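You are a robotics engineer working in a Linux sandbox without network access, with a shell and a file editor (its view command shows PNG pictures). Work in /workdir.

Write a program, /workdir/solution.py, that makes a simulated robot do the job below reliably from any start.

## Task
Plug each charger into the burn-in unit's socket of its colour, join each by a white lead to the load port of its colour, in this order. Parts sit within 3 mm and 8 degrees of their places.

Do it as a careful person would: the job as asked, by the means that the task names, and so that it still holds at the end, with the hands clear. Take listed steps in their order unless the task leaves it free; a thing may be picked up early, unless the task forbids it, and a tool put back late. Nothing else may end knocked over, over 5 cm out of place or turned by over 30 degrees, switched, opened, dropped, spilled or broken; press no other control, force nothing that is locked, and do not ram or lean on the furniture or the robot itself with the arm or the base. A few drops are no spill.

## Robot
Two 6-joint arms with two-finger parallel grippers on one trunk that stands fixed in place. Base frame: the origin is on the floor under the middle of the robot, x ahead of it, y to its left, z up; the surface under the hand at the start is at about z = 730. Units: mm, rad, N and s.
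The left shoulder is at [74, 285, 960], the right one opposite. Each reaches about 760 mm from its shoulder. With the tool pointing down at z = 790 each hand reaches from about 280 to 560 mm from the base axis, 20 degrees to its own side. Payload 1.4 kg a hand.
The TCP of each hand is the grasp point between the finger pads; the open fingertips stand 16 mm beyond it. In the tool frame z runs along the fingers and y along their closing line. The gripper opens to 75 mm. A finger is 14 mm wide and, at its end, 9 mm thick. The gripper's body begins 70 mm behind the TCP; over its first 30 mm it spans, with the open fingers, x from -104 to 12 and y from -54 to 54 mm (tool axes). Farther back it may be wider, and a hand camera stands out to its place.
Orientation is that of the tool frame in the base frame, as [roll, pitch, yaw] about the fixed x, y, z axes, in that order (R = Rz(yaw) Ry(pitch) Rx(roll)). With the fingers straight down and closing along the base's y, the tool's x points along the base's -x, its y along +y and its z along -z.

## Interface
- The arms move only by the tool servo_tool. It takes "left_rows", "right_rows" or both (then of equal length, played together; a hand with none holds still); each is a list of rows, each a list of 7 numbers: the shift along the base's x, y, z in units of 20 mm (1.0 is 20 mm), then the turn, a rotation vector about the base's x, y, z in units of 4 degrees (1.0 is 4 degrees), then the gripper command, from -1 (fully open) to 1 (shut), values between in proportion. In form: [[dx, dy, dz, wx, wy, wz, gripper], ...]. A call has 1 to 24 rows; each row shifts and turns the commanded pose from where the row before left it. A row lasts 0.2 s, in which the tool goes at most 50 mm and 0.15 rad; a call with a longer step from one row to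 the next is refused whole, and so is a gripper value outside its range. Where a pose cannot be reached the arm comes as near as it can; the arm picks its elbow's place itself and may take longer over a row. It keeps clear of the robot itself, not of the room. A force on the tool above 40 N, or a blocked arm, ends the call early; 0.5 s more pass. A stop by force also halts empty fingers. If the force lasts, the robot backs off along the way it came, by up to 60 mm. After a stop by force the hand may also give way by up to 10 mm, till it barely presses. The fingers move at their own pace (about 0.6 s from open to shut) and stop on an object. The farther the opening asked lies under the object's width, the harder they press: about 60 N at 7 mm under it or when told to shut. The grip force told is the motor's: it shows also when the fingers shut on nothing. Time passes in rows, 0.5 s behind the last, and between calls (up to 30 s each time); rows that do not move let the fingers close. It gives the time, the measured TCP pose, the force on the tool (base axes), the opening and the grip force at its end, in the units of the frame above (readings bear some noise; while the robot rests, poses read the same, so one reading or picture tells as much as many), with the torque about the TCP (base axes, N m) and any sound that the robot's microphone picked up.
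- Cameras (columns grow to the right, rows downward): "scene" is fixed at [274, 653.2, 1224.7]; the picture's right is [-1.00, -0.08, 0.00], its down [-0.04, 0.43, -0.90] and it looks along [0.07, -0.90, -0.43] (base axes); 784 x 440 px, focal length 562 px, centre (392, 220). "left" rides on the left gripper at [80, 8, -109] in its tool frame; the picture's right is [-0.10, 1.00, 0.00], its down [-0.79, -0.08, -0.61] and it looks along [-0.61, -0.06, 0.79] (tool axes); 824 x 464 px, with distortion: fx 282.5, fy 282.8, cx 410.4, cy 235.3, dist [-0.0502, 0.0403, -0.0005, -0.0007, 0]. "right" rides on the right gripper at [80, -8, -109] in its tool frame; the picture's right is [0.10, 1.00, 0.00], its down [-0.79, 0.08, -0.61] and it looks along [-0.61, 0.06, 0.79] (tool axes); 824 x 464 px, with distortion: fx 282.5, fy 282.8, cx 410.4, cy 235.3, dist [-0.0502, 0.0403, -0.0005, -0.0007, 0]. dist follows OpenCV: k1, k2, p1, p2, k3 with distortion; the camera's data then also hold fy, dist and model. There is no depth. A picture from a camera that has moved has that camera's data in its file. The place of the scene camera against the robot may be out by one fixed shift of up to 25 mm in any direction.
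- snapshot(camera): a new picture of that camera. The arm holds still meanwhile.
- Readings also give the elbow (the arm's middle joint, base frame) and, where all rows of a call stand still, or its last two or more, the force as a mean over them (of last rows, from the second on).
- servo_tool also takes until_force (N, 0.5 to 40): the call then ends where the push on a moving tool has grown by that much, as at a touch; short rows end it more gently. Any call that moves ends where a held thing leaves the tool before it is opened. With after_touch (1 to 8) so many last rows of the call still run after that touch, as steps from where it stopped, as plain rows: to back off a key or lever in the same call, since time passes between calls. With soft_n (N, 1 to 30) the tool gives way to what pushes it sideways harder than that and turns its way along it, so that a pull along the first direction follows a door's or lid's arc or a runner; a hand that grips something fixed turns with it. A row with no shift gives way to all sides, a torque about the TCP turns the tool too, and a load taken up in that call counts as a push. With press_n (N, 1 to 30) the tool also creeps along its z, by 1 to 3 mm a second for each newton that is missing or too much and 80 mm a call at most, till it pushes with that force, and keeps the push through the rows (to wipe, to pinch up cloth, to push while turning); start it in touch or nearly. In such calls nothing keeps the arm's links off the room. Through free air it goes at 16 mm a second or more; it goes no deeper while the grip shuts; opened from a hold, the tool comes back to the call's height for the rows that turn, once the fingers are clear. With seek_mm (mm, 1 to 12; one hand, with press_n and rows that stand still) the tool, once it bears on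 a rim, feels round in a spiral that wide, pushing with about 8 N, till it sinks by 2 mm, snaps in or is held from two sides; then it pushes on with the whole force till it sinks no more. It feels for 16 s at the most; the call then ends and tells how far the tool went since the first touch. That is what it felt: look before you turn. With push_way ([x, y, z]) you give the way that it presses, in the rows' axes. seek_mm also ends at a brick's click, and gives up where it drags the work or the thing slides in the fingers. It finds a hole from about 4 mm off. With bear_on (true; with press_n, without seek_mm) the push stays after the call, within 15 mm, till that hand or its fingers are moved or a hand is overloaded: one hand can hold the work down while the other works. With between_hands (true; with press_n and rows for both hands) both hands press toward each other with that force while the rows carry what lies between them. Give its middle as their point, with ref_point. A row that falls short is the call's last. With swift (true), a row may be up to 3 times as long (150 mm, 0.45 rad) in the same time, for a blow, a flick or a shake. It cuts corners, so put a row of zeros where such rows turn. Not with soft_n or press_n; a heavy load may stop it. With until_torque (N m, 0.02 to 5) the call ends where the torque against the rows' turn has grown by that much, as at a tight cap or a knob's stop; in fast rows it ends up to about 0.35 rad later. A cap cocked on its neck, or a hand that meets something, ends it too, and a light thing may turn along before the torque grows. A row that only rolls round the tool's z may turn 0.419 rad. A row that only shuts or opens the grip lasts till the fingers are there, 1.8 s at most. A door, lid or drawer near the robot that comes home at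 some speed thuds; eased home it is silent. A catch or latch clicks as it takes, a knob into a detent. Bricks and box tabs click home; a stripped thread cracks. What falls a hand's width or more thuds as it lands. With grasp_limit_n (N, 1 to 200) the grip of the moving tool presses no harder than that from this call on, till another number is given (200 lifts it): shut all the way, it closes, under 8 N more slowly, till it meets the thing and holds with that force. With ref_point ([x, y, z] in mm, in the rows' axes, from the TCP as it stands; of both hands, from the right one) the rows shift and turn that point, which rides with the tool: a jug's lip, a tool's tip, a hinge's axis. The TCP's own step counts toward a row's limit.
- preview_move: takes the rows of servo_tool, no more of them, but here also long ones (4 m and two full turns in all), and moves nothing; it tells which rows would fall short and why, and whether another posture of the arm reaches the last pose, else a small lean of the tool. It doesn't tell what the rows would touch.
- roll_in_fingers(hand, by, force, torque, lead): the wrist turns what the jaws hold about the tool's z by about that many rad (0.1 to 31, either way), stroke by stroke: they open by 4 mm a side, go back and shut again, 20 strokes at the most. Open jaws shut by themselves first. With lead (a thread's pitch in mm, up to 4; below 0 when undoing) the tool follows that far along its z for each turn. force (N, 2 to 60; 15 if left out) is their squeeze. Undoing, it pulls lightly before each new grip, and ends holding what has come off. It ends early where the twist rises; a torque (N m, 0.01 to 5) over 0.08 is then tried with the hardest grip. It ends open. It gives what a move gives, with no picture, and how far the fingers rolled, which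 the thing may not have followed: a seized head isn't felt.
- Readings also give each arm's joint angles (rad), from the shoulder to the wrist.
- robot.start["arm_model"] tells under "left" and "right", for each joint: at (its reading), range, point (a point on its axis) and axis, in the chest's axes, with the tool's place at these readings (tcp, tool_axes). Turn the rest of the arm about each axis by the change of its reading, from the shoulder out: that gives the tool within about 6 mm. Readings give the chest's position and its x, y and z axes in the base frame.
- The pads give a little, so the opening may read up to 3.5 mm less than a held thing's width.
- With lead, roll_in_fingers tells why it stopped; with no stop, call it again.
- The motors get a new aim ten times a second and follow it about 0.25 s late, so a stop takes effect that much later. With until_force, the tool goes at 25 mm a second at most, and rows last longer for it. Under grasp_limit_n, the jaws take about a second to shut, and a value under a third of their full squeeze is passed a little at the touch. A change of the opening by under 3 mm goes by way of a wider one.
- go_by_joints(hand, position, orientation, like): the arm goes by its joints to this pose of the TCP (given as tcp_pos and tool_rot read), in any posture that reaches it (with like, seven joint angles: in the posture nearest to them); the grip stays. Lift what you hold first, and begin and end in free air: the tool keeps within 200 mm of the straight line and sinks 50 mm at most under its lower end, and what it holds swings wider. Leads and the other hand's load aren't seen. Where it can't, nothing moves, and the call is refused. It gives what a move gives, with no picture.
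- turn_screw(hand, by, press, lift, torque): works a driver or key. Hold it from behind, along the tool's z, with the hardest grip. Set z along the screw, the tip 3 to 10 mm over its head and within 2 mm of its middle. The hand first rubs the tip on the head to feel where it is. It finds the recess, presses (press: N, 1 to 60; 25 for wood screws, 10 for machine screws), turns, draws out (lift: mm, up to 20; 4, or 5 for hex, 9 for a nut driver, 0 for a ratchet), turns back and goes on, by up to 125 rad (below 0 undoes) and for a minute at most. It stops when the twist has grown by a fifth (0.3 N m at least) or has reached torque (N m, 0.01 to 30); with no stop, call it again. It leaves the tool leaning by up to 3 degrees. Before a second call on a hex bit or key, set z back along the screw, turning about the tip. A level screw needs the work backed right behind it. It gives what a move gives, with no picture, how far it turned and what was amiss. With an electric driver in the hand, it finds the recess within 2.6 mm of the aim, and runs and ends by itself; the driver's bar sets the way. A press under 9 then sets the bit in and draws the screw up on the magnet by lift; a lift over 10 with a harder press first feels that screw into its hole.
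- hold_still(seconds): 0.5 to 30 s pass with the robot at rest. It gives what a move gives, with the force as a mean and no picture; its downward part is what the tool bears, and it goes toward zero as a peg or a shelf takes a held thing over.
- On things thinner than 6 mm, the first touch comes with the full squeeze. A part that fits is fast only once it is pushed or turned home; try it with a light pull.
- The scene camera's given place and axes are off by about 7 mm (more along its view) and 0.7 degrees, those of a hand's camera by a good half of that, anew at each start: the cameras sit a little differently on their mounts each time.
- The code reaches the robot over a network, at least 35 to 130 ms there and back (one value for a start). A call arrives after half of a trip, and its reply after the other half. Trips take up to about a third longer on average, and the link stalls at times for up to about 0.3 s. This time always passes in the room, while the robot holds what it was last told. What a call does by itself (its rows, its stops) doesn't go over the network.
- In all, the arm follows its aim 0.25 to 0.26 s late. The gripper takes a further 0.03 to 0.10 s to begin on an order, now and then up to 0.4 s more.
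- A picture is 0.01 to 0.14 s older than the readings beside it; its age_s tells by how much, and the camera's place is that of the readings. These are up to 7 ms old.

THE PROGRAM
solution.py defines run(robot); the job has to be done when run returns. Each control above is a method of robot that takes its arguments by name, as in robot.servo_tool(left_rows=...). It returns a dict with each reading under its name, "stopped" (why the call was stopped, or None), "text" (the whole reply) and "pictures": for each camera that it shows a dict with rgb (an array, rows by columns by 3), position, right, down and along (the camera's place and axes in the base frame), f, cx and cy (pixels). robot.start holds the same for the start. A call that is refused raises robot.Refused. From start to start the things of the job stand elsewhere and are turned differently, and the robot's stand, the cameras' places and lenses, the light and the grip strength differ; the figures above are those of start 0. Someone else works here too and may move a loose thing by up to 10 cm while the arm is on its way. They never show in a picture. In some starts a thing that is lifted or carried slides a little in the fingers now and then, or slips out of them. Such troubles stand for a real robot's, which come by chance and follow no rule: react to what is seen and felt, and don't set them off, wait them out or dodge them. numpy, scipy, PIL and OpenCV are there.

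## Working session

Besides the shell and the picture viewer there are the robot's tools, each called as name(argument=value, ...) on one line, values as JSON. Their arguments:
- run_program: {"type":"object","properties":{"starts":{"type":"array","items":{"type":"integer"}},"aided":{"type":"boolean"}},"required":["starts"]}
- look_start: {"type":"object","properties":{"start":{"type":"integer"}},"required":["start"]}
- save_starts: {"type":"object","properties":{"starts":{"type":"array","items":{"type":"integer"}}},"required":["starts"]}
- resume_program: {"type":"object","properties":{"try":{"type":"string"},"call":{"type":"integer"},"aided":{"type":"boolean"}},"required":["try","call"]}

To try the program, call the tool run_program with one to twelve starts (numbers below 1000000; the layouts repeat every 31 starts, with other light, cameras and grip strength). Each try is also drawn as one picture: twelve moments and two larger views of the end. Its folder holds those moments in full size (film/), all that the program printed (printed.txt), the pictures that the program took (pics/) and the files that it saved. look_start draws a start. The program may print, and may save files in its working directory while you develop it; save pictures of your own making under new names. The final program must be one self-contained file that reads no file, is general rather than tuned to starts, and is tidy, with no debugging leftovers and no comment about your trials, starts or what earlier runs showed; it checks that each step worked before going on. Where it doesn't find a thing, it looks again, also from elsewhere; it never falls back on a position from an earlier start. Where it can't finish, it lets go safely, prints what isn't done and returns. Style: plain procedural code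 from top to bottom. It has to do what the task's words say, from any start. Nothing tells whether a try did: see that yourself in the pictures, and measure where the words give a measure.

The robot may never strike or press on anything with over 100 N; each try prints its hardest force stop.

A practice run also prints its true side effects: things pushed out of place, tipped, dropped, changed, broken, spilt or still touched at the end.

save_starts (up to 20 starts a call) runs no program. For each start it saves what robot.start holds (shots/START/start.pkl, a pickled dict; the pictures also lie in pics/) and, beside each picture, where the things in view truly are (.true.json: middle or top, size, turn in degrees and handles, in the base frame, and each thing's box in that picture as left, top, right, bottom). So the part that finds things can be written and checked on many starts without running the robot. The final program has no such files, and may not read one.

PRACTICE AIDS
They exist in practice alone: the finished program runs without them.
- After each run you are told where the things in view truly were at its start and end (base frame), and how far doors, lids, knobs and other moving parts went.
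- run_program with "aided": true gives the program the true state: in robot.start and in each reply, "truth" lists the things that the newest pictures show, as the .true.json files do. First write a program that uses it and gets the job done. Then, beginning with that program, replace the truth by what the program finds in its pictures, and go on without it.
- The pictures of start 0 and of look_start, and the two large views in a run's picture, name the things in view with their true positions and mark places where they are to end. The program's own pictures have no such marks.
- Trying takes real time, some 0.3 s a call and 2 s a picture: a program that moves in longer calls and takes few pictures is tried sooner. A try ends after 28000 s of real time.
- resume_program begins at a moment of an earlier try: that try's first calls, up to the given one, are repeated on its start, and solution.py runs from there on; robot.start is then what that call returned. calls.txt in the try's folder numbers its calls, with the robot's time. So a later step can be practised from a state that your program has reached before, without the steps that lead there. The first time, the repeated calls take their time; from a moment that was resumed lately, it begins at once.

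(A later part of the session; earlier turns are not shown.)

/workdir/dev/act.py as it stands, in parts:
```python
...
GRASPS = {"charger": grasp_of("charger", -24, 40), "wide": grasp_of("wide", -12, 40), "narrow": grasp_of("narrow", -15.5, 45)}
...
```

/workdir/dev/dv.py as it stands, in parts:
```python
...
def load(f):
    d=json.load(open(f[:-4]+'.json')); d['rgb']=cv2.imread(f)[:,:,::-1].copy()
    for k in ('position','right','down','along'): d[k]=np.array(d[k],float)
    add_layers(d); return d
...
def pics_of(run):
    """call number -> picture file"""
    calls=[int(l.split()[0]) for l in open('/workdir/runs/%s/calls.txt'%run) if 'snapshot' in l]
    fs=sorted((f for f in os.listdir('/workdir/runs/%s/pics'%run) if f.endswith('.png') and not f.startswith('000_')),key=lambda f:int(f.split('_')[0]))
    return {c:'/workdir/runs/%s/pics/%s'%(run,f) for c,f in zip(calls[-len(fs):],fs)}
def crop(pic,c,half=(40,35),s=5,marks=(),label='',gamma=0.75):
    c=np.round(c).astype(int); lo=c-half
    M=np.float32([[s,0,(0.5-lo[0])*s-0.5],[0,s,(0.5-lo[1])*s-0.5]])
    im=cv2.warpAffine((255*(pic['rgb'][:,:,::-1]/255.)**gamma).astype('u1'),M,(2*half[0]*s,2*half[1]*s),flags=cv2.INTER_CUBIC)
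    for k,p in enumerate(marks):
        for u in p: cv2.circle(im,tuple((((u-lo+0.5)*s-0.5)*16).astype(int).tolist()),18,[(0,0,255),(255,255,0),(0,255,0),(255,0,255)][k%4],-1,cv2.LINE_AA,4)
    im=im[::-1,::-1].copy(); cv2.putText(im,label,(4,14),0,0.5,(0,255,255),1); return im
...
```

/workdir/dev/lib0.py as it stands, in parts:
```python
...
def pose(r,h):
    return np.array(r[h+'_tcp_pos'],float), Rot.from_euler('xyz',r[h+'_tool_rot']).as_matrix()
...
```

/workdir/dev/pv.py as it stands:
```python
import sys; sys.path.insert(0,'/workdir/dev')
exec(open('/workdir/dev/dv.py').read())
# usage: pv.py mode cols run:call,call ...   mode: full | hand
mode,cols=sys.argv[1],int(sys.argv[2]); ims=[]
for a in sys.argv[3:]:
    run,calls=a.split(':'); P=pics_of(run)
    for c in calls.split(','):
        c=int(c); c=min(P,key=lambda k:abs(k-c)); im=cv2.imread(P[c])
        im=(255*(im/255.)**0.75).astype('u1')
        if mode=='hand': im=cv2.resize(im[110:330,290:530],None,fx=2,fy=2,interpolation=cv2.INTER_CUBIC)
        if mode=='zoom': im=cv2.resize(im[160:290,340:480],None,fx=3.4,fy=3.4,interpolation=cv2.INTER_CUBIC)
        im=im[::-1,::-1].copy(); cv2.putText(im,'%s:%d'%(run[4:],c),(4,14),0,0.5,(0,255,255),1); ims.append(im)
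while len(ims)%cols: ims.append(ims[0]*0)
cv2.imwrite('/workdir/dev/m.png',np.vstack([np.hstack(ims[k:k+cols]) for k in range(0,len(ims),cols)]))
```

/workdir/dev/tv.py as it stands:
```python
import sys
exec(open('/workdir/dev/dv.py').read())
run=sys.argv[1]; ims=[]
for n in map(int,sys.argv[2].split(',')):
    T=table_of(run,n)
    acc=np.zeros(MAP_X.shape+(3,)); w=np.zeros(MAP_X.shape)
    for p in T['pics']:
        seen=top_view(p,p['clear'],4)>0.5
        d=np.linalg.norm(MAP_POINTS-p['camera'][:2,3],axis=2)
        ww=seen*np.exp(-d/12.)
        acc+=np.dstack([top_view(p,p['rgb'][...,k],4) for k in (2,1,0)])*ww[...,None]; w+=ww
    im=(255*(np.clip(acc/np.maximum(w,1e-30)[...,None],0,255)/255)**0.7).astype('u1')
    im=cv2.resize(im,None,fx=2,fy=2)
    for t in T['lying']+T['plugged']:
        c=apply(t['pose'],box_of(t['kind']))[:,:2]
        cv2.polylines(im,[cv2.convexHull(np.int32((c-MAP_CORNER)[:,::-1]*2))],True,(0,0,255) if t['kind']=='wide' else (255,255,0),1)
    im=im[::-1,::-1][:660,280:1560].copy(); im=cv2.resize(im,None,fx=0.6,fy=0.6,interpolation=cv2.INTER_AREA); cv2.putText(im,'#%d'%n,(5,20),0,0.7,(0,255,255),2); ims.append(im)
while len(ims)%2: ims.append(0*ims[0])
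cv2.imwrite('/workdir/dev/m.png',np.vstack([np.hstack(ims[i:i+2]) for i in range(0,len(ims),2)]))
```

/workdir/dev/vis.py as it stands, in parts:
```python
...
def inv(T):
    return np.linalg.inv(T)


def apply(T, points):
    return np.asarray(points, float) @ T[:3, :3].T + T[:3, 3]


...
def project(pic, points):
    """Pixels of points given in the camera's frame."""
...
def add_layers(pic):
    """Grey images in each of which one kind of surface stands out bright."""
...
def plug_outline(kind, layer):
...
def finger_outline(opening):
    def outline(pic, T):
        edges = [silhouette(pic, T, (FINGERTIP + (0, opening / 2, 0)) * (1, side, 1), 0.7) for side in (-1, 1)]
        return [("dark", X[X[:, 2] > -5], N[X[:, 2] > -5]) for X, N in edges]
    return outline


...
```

View /workdir/dev/m.png

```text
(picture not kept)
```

```bash
cd /workdir && head -3 runs/017_start13/out.txt; awk '/^254 t=/,/^296 t=/' runs/017_start13/out.txt | cut -c1-220;  awk '/^482 t=/,/^53[0-9] /' runs/017_start13/out.txt | cut -c1-220
```

```text
bearings 0.64 0.97 [  84.2    6.4 -107.3  -28.4  -31.4   91.6]
bearings 0.35 0.99 [  84.5   -7.2 -106.7  -30.6  -27.8   81. ]
{'yellow': 208.0, 'blue': 104.0, 'orange': 0.0, 'purple': -104.0, 'pink': -208.0}
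254 t=470 SURVEY ['U1.00 11.2', 'U0.99 4.4']
  table #8 wi(-137,240,-37)76 na(-163,207,-37)85 wi(-136,150,-37)78 na(-162,117,-37)95 wi(-175,37,-15)80 na(-186,-2,-16)95 wi(-52,-58,-6)96 na(-56,-100,-8)84 na(-147,-285,-58)96
  costs [[2.3, 20.0, 20.0, 20.0, 20.0], [20.0, 2.8, 20.0, 20.0, 20.0], [20.0, 20.0, 13.0, 20.0, 20.0], [20.0, 20.0, 20.0, 2.5, 20.0], [20.0, 20.0, 20.0, 20.0, 20.0]]
  seated? narrow U1.00 11.2 q0.29 [ 0.9  0.1  0.1 -0.   0.3 -0.3]
PLUG IN narrow None [-148.  -285.2  -58.5] to -256 right overlap 0 attempt 0
257  pick U0.96 11.5 q1.00 [-147.9 -285.3    3.6  -56.8] off [-13.3   8.   59.4   0.7   1.4  -0.3] F [ 0.3 -0.3  1.1] 
259  pick U0.90 1.6 q0.79 [-148.1 -285.5    3.1  -57. ] off [-0.8  1.1 15.6  0.1  0.  -0.9] F [-0.9  0.6  2.5] 
260    STOP right stopped in row 11 (right hand): the force on the tool changed by as much as was asked; the commanded pose now lies on the row's line, as far along as the tool got [-5.1  5.   8.6]
261  pick U0.90 0.8 q0.75 [-148.3 -285.7    3.3  -56.6] off [ 2.1 -2.5  3.5 -0.6 -0.4 -0.6] F [-5.1  5.   8.6] 
  straddled [-2.1  2.6 -3.4  0.4]
  gripped 11.4
  search 0.48 0.51 [-0.   0.  -0.1  0.  -0.2 -0. ]
265  in hand q0.48 U0.98 4.3 [-2.1 -3.4  0.4] -> [-2.2  0.  -3.5  0.   0.3 -0. ] 11.4  [41. 20.]
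267   tip U0.91 3.7 [-7.1  2.2 -3.7  0.4  0.   0.9] F [-1.   1.2  0.5]  
269   tip U0.84 2.9 [ 0.9 -2.3  0.3  0.6 -0.3  0.5] F [-13.9   1.5   4.3]  
271   tip U0.82 0.7 [ 0.8 -1.2  0.3  0.2 -0.4  0.4] F [-11.1   1.8   3.3]  
273   tip U0.87 0.8 [-0.7  1.  -2.7  0.5  0.3  0.5] F [-7.4 -0.3  0.7]  
275   tip U0.83 0.4 [ 0.4 -1.1  1.   0.2 -0.1  0.3] F [-9.5  1.2 -0.3]  
277   tip U0.82 1.0 [ 1.3 -1.2  1.   0.1 -0.4  0.4] F [-18.4   2.4   3.3]  
279   tip U0.82 2.1 [ 1.  -1.2  1.   0.2 -0.4  0.4] F [-24.8   3.    4. ]  
281   tip U0.79 1.4 [ 1.1 -1.2  1.   0.2 -0.7  0.5] F [-29.5   2.6   3.5]  
  search 0.18 0.31 [ 0.3  0.   3.2  0.   2.2 -0. ]
285  in hand q0.18 U0.97 10.9 [-2.2 -3.5  0.3] -> [-2.2  0.  -3.5  0.   0.3 -0. ] 11.4  [51.2 18.3]
289    STOP right stopped in row 11 (right hand): the force on the tool changed by as much as was asked; the commanded pose now lies on the row's line, as far along as the tool got [-1.6  0.9  2.8]
296 t=563 SURVEY ['U1.00 13.3', 'U1.00 4.0']
482 t=953 SURVEY ['U1.00 8.3', 'U0.99 3.8']
  table #14 wi(-137,240,-38)76 na(-163,207,-37)83 wi(-137,150,-38)80 na(-162,117,-37)88 wi(-175,37,-16)99 na(-186,-2,-15)89 na(-108,-156,-15)96
  costs [[3.0, 20.0, 20.0, 20.0], [20.0, 11.4, 20.0, 20.0], [20.0, 20.0, 2.5, 20.0], [20.0, 20.0, 20.0, 20.0]]
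  seated? narrow U1.00 8.3 q0.06 [-2.4 -0.1  0.  -0.   0.   0. ]
PLUG IN narrow None [-108.7 -156.   -15.1] to -152 right overlap 0 attempt 1
485  pick U0.97 8.9 q1.00 [-108.6 -156.     5.   -15.6] off [-6.   8.5 60.2  0.1  0.8  0.9] F [-0.5  0.3  0.8] 
487  pick U0.92 0.7 q0.90 [-108.7 -156.2    5.   -15.3] off [ 0.3  0.2 15.   0.1  0.2 -0.7] F [0.3 0.1 1.9] 
488    STOP right stopped in row 11 (right hand): the force on the tool changed by as much as was asked; the commanded pose now lies on the row's line, as far along as the tool got [-2.9  0.5  7.7]
489  pick U0.89 0.7 q0.78 [-108.5 -155.8    5.   -14.6] off [-0.9 -2.2  3.3 -0.2 -0.1 -1.3] F [-2.9  0.5  7.7] 
  straddled [ 0.8  2.2 -3.3  0.1]
  gripped 11.7
  search 0.50 0.55 [-0.2  0.  -0.2  0.  -0.4 -0. ]
493  in hand q0.50 U0.99 3.2 [ 0.8 -3.3  0.1] -> [ 0.7  0.1 -3.6  0.  -0.1 -0. ] 11.6  [39.  19.9]
495   tip U0.88 4.1 [-8.7  1.1 -4.5  0.1  0.3  0.2] F [-1.4 -0.4  0.3]  snap
497   tip U0.84 2.9 [ 1.9 -0.7  0.9  0.1 -0.2 -0. ] F [-5.1 -0.1 -1.5]  
499   tip U0.82 1.9 [ 3.5 -1.   0.9 -0.3 -0.2 -0.1] F [-17.5   0.4   1.2]  
501   tip U0.82 1.5 [ 3.6 -1.2  0.9 -0.3 -0.4  0.1] F [-26.7   1.3   5.1]  
503   tip U0.81 1.6 [ 3.6 -1.1  0.9 -0.3 -0.7  0.1] F [-30.7   2.3   2.6]  
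  search 0.42 0.50 [ 0.1 -0.  -0.5 -0.   1.3 -0. ]
507  in hand q0.42 U0.98 10.3 [ 0.7 -3.6 -0.1] -> [ 0.8  0.  -3.9 -0.   0.1 -0. ] 11.7  [50.  18.4]
509   tip U0.91 3.0 [-8.9 -5.4 -3.6 -0.6  0.6 -0.6] F [-1.5  0.6  0.6]  
511   tip U0.87 3.1 [ 1.   1.  -1.  -0.8  0.2 -0.7] F [-8.6 -0.4  1.2]  
513   tip U0.86 2.2 [ 1.2  0.7 -1.3 -0.7 -0.1 -0.7] F [-18.3   1.9   4. ]  
515   tip U0.82 1.9 [ 1.3  0.4 -1.8 -0.7 -0.1 -0.6] F [-21.3   1.1   2.5]  
517   tip U0.82 1.1 [ 1.5  0.3 -1.9 -0.7 -0.5 -0.6] F [-22.2   0.7   1.6]  
  search 0.54 0.54 [-0.   0.  -0.2 -0.   1.2 -0. ]
521  in hand q0.54 U0.97 10.3 [ 0.8 -3.9  0.1] -> [ 0.8  0.  -4.  -0.   0.3 -0. ] 11.7  [47.9 18.9]
523   tip U0.86 3.2 [-8.3 -1.8 -2.  -0.4  0.3 -0.1] F [-2.  -0.3  0.4]  
525   tip U0.85 3.0 [ 1.5 -0.5  0.5 -0.4 -0.1 -0.2] F [-5.3  0.4 -2.2]  
527   tip U0.81 2.8 [ 3.4 -1.1  0.6 -0.4 -0.4 -0.2] F [-9.5  0.4 -2.2]  
529   tip U0.81 1.8 [ 3.8 -1.3  0.6 -0.5 -0.5 -0. ] F [-24.7   0.7   3.8]  
531   tip U0.80 1.6 [ 3.8 -1.3  0.6 -0.5 -0.7  0. ] F [-31.1   1.5   4.4]  
```

```bash
cd /workdir && cat > dev/t33.py <<'EOF'
import sys,re
exec(open('/workdir/dev/dv.py').read())
def get(run,n):
    st,log=LOGS.setdefault(run,pickle.load(open('/workdir/runs/%s/log.pkl'%run,'rb'))); P=pics_of(run)
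    name,k,r=log[n-1]; pic=dict(r['pictures'][k['camera']],rgb=cv2.imread(P[n])[:,:,::-1].copy()); add_layers(pic); return pic,k['camera'],r
LOGS={}
def mounts(run):
    L=open('/workdir/runs/%s/out.txt'%run).read().split('\n')
    b=[np.array(re.search(r'\[(.*)\]',l).group(1).split(),float) for l in L if l.startswith('bearings')]
    return {'left':pose(b[0][:3],b[0][3:]),'right':pose(b[-1][:3],b[-1][3:])}
if __name__=='__main__':
    ims=[]
    for run,n,v,op,kind in [('017_start13',265,(-2.2,0,-3.5,0,0.3,0),11.4,'narrow'),('017_start13',493,(0.7,0.1,-3.6,0,-0.1,0),11.6,'narrow'),('017_start13',285,(-2.2,0,-3.5,0,0.3,0),11.4,'narrow'),('017_start19',239,(0.6,0,0.7,0,-0.7,0),11.4,'narrow')]:
        P=pics_of(run); n=min(P,key=lambda k:abs(k-n))
        pic,h,r=get(run,n); M=inv(mounts(run)[h]); T=M@inv(GRASPS[kind])@pose(v[:3],v[3:])
        marks=[project(pic,apply(T,X)) for l,X,N in plug_outline(kind,'white')(pic,T)]+[project(pic,apply(M,X)) for l,X,N in finger_outline(op+1.3)(pic,M)]
        c=project(pic,apply(T,(-12,0,0)))
        ims+=[crop(pic,c,(30,28),8,gamma=0.6,label='%s %d'%(run,n)),crop(pic,c,(30,28),8,marks,gamma=0.6)]
    cv2.imwrite('/workdir/dev/m.png',np.vstack([np.hstack(ims[:4]),np.hstack(ims[4:])]))
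EOF
python dev/t33.py; awk '/^227 t=/,/^300 t=/' runs/017_start19/out.txt | cut -c1-220; head -2 runs/017_start19/out.txt; cat dev/o1.txt
```

```text
227 t=474 SURVEY ['U0.92 6.5', 'U0.95 4.7']
  table #8 wi(-111,228,-34)83 na(-135,193,-35)81 wi(-155,132,3)100 na(-152,91,3)81 wi(-139,-3,-15)93 na(-150,-43,-16)91 wi(-162,-115,-17)92 na(-175,-155,-17)92 na(-130,-332,-54)68
  costs [[2.4, 20.0, 20.0, 20.0, 20.0], [20.0, 2.8, 20.0, 20.0, 20.0], [20.0, 20.0, 2.3, 20.0, 20.0], [20.0, 20.0, 20.0, 2.7, 20.0], [20.0, 20.0, 20.0, 20.0, 3.5]]
  seated? narrow U0.92 6.5 q0.30 [-1.8 -0.1  0.   0.   0.3  0.2]
PLUG IN narrow None [-130.9 -332.9  -54.1] to -256 right overlap 0 attempt 0
230  pick U0.95 12.3 q0.50 [-138.1 -326.6    4.3  -52.2] off [-0.1 -4.1 63.  -0.3 -0.7 -0.6] F [-0.4  0.5  1.3] 
232  pick U0.91 4.3 q0.64 [-137.2 -326.9    2.   -52.1] off [ 3.9 -0.6 19.3 -0.7 -3.3 -0.3] F [ 0.5 -0.2  1.1] 
234  pick U0.89 1.8 q0.61 [-137.  -327.     1.9  -50.6] off [ 2.9  0.5 16.9 -1.9 -3.  -1.4] F [ 0.  -0.7  1.4] 
235    STOP right stopped in row 17 (right hand): the force on the tool changed by as much as was asked; the commanded pose now lies on the row's line, as far along as the tool got [-3.1  1.   3.9]
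236  pick U0.85 3.0 q0.53 [-136.  -326.3    0.3  -50.9] off [-0.5  0.5 -0.4  0.3  0.7 -0.1] F [-3.1  1.   3.9] 
  straddled [ 0.5 -0.5  0.4 -0.7]
  gripped 11.4
  search 0.53 0.63 [ 0.1  0.   0.8  0.   0.2 -0. ]
240  in hand q0.53 U0.95 5.8 [ 0.5  0.  -0.7] -> [ 0.6  0.   0.7  0.  -0.7 -0. ] 11.4  [44.1 19.3]
242   tip U0.71 3.0 [-11.6   0.3  -1.3  -1.2   1.5   0.6] F [-4.  -0.4  1.6]  snap
244   tip U0.78 4.8 [-9.  -1.1 -7.3 -1.1  3.1 -0.1] F [-11.7   1.1  -1.9]  
249    STOP right stopped in row 4 (right hand): the force on the tool changed by as much as was asked; the commanded pose now lies on the row's line, as far along as the tool got [ 0.7 -0.4 -1.1]
256 t=553 SURVEY ['U0.96 9.4', 'U0.94 5.4']
  table #9 wi(-111,228,-35)85 na(-136,193,-36)84 wi(-155,132,3)98 na(-152,91,3)88 wi(-139,-3,-15)95 na(-150,-42,-16)92 wi(-163,-114,-17)89 na(-174,-154,-18)91 na(-107,-266,-9)70
  costs [[3.5, 17.0, 20.0, 20.0, 20.0], [20.0, 2.6, 20.0, 20.0, 20.0], [20.0, 20.0, 2.7, 20.0, 20.0], [20.0, 20.0, 20.0, 2.4, 20.0], [20.0, 20.0, 20.0, 20.0, 3.8]]
  seated? narrow U0.96 9.4 q0.30 [-1.7 -0.1  0.1  0.   0.3  0.1]
PLUG IN narrow None [-107.2 -266.4   -9.7] to -256 right overlap 0 attempt 1
259  pick U0.85 5.9 q0.92 [-107.6 -265.4    4.3  -14.9] off [-10.4  38.9  54.4 -40.2  -4.2   4.8] F [0.2 0.3 1.3] 
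261  pick U0.79 1.2 q0.84 [-107.9 -265.2    5.1  -15.6] off [ -1.6   8.5  11.  -36.8  -6.6   3.2] F [-0.2  0.4  1.1] 
262    STOP right stopped in row 17 (right hand): the force on the tool changed by as much as was asked; the commanded pose now lies on the row's line, as far along as the tool got [-0.9  0.   2.5]
263  pick U0.79 0.9 q0.50 [-107.7 -265.4    6.   -16.7] off [ -0.1   0.4  -1.8 -23.6  -2.8   2.9] F [-0.9  0.   2.5] 
  straddled [ 0.1 -1.   1.5 -0.4]
  gripped 11.4
  search 0.01 0.08 [ 0.1 -0.   1.  -0.   0.1  0. ]
267  in hand q0.01 U0.94 4.1 [ 0.1  0.  -0.4] -> [ 0.1 -0.   0.  -0.  -0.4  0. ] 11.4  [37.7 19.2]
271    STOP right stopped in row 20 (right hand): the force on the tool changed by as much as was asked; the commanded pose now lies on the row's line, as far along as the tool got [-4.2  1.2  6.7]
284 t=627 SURVEY ['U0.98 8.6', 'U0.96 6.0', 'U0.95 5.7', 'U0.96 3.7', 'U0.93 4.4']
  seated? wide U0.98 8.6 q0.77 [ 0.7 -0.1  0.1  0.   0.3 -0.4]
  seated? charger U0.98 8.6 q0.90 [ 0.   0.2  0.1  0.   0.8 -0.5]
  seated? charger U0.98 8.6 q0.87 [-0.1 -0.2 -0.1  0.1  1.6  0.5]
  seated? charger U0.98 8.6 q0.92 [ 0.6 -0.   0.1  0.   0.9  0.1]
  seated? charger U0.98 8.6 q0.89 [-0.3  0.4  0.1 -0.   0.8 -1.1]
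  table #10 wi(-114,230,-35)76 na(-136,193,-35)87 wi(-157,133,4)98 na(-152,90,3)96 wi(-140,-3,-15)96 na(-151,-43,-16)89 wi(-164,-115,-17)93 na(-175,-154,-17)98 na(-110,-265,0)59
  costs [[3.2, 20.0, 20.0, 20.0, 20.0], [20.0, 2.7, 20.0, 20.0, 20.0], [20.0, 20.0, 2.8, 18.0, 20.0], [20.0, 20.0, 20.0, 2.4, 20.0], [20.0, 20.0, 20.0, 20.0, 3.8]]
  seated? narrow U0.98 8.6 q0.33 [-0.7 -0.1 -0.  -0.  -0.2  0.3]
PLUG IN narrow None [-110.7 -265.6    0.2] to -256 right overlap 0 attempt 2
287  pick U0.92 3.3 q0.68 [-111.4 -266.1    5.2   -4.5] off [ -0.3 -19.8  60.8  14.9  -2.6   4.2] F [0.  0.1 0.9] 
289  pick U0.82 2.4 q0.40 [-110.8 -266.8    7.4   -4.4] off [-0.  -2.  12.4 15.6  1.1  0.4] F [-1.2  0.5  1.4] 
300 t=680 SURVEY ['U0.97 8.6', 'U0.96 7.5', 'U0.94 5.2', 'U0.95 4.2', 'U0.95 3.3']
bearings 0.72 0.99 [  78.5    6.4 -107.4  -28.6  -31.5   91.7]
bearings 0.59 0.96 [  75.3   -5.8 -101.2  -30.6  -27.8   81.1]
```

View /workdir/dev/m.png

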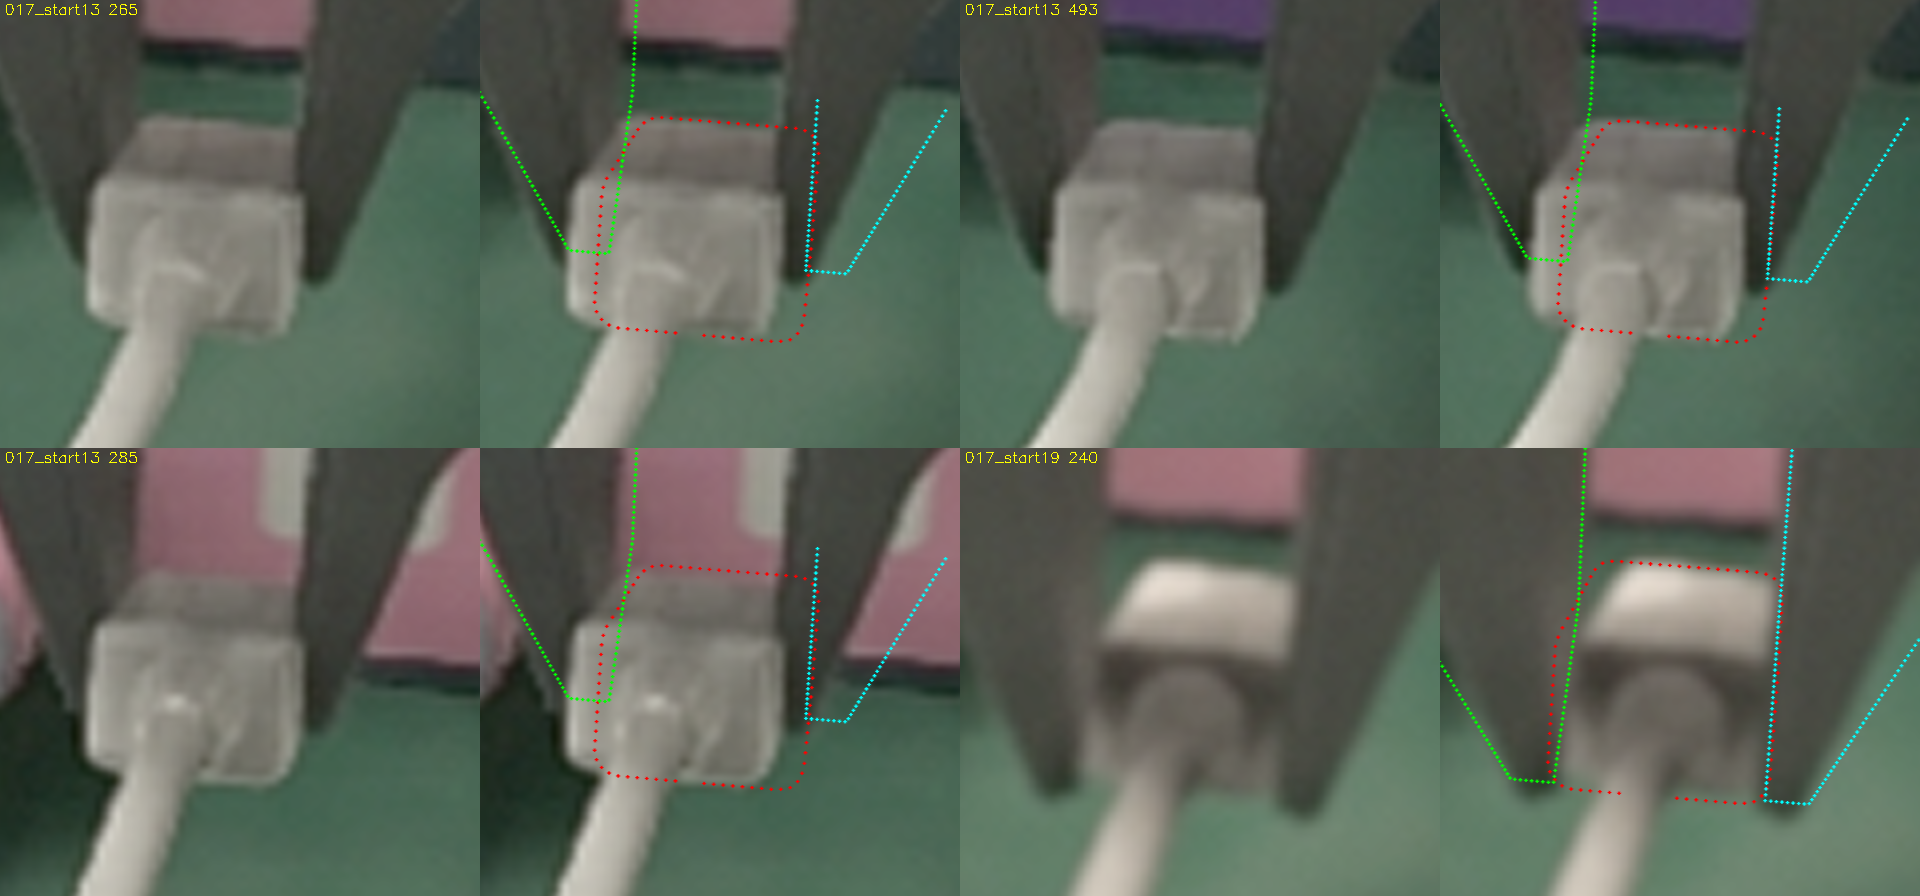

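```bash
cd /workdir && cat > dev/t34.py <<'EOF'
exec(open('/workdir/dev/t33.py').read().split("if __name__")[0])
ims=[]
for run in ['017_start13','017_start14','017_start19']:
    P=pics_of(run); ns=sorted(P)[:2]
    for n in ns:
        pic,h,r=get(run,n); M=inv(mounts(run)[h]); op=r.get(h+'_grip_width',75)
        marks=[project(pic,apply(M,X)) for l,X,N in finger_outline(75)(pic,M)]
        c=project(pic,apply(M,(0,0,0)))
        ims+=[crop(pic,c,(110,45),4,marks,gamma=0.7,label='%s %s %d'%(run,h,n))]
cv2.imwrite('/workdir/dev/a.png',np.vstack([np.hstack(ims[k:k+2]) for k in range(0,6,2)]))
EOF
python dev/t34.py; grep -h bearings runs/01[67]_*/out.txt | awk '{printf "%s ", $2} END {print ""}'; python dev/pv.py full 2 017_start19:226,236,242,244,248,255
```

```text
0.62 0.64 0.64 0.59 0.65 0.60 0.67 0.66 0.62 0.67 0.64 0.66 0.67 0.63 0.64 0.66 0.66 0.65 0.62 0.65 0.58 0.60 0.58 0.62 0.66 0.59 0.40 0.68 0.64 0.35 0.41 0.53 0.44 0.59 0.67 0.65 0.47 0.70 0.61 0.71 0.72 0.59 0.70 0.69 0.67 0.62 0.62 0.66 
```

View /workdir/dev/a.png

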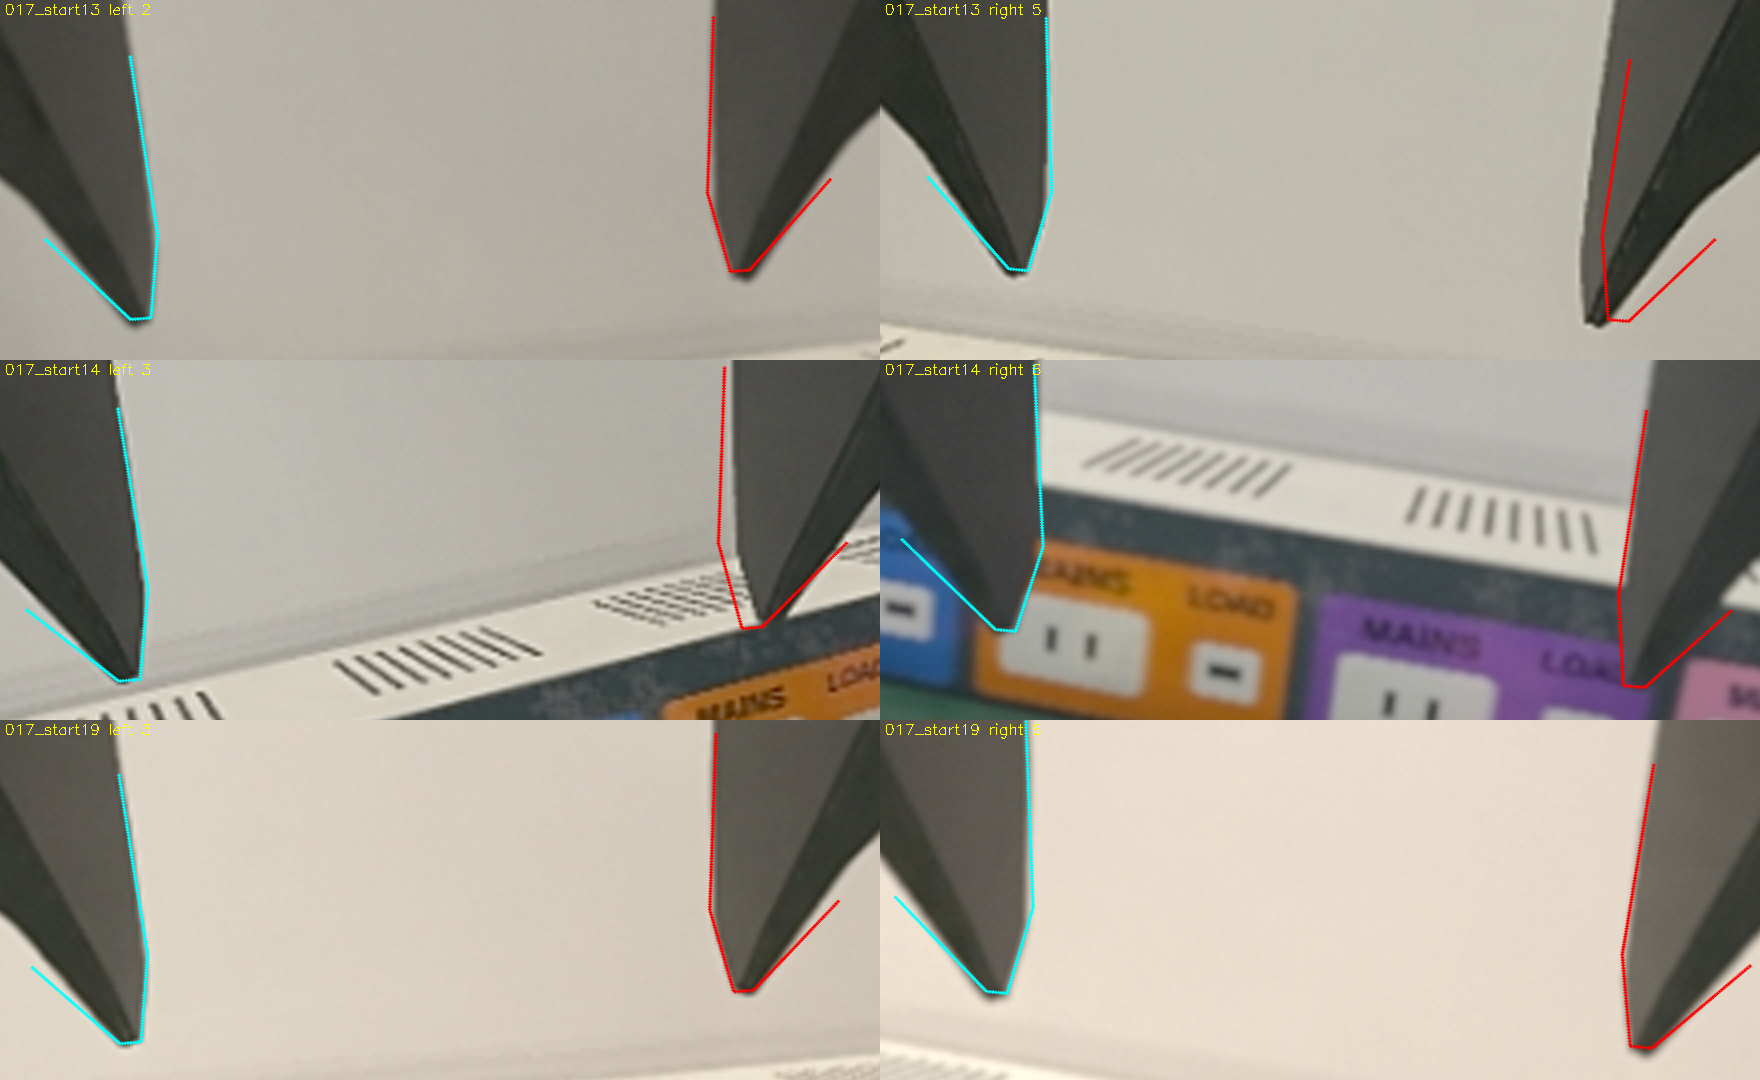

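View /workdir/dev/m.png

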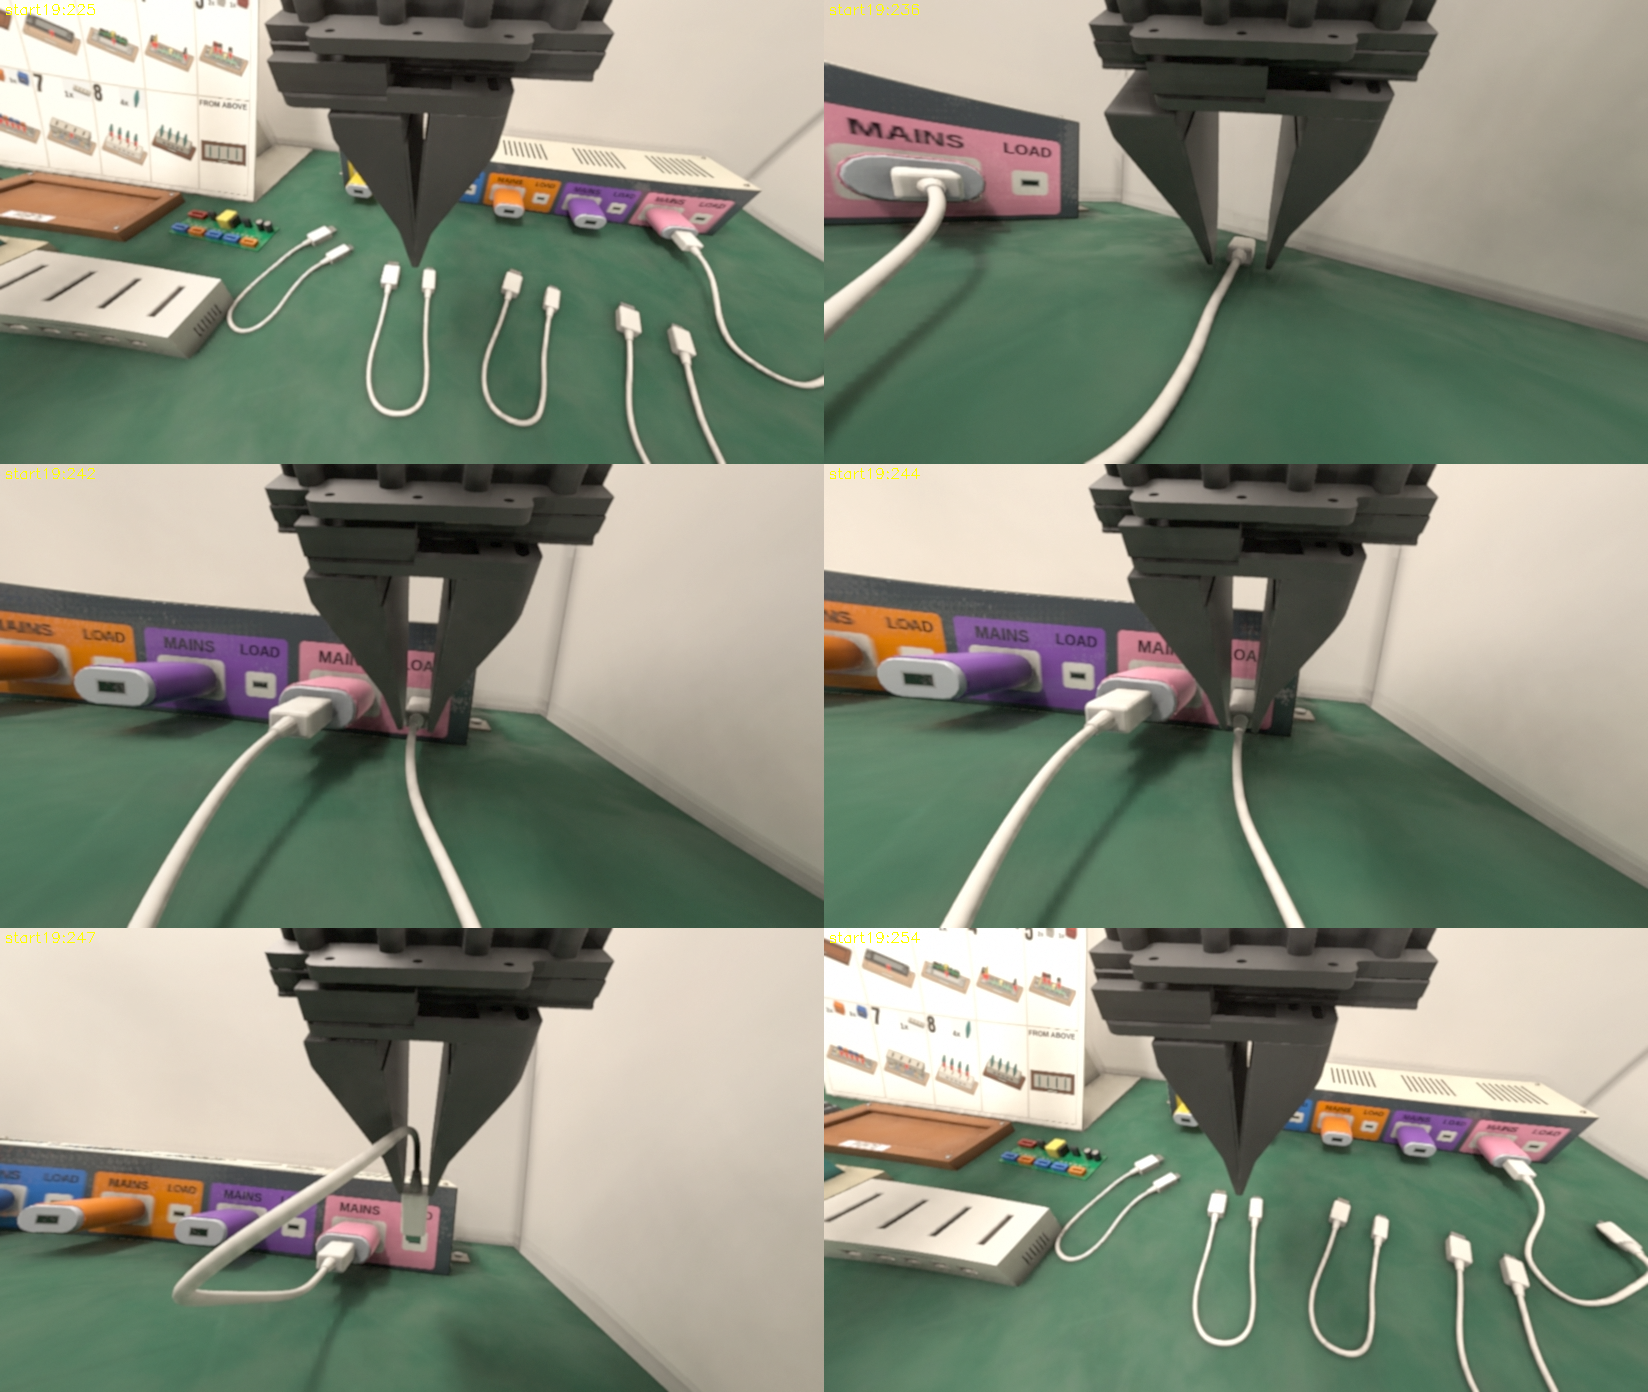

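```bash
cd /workdir && python dev/pv.py hand 4 017_start19:230,232,234,236,259,261,263,267,287,289,331,339; cp dev/m.png dev/a.png; python dev/tv.py 017_start19 8,9,10,12,19,20; cat dev/o1.txt
```

```text
(no output)
```

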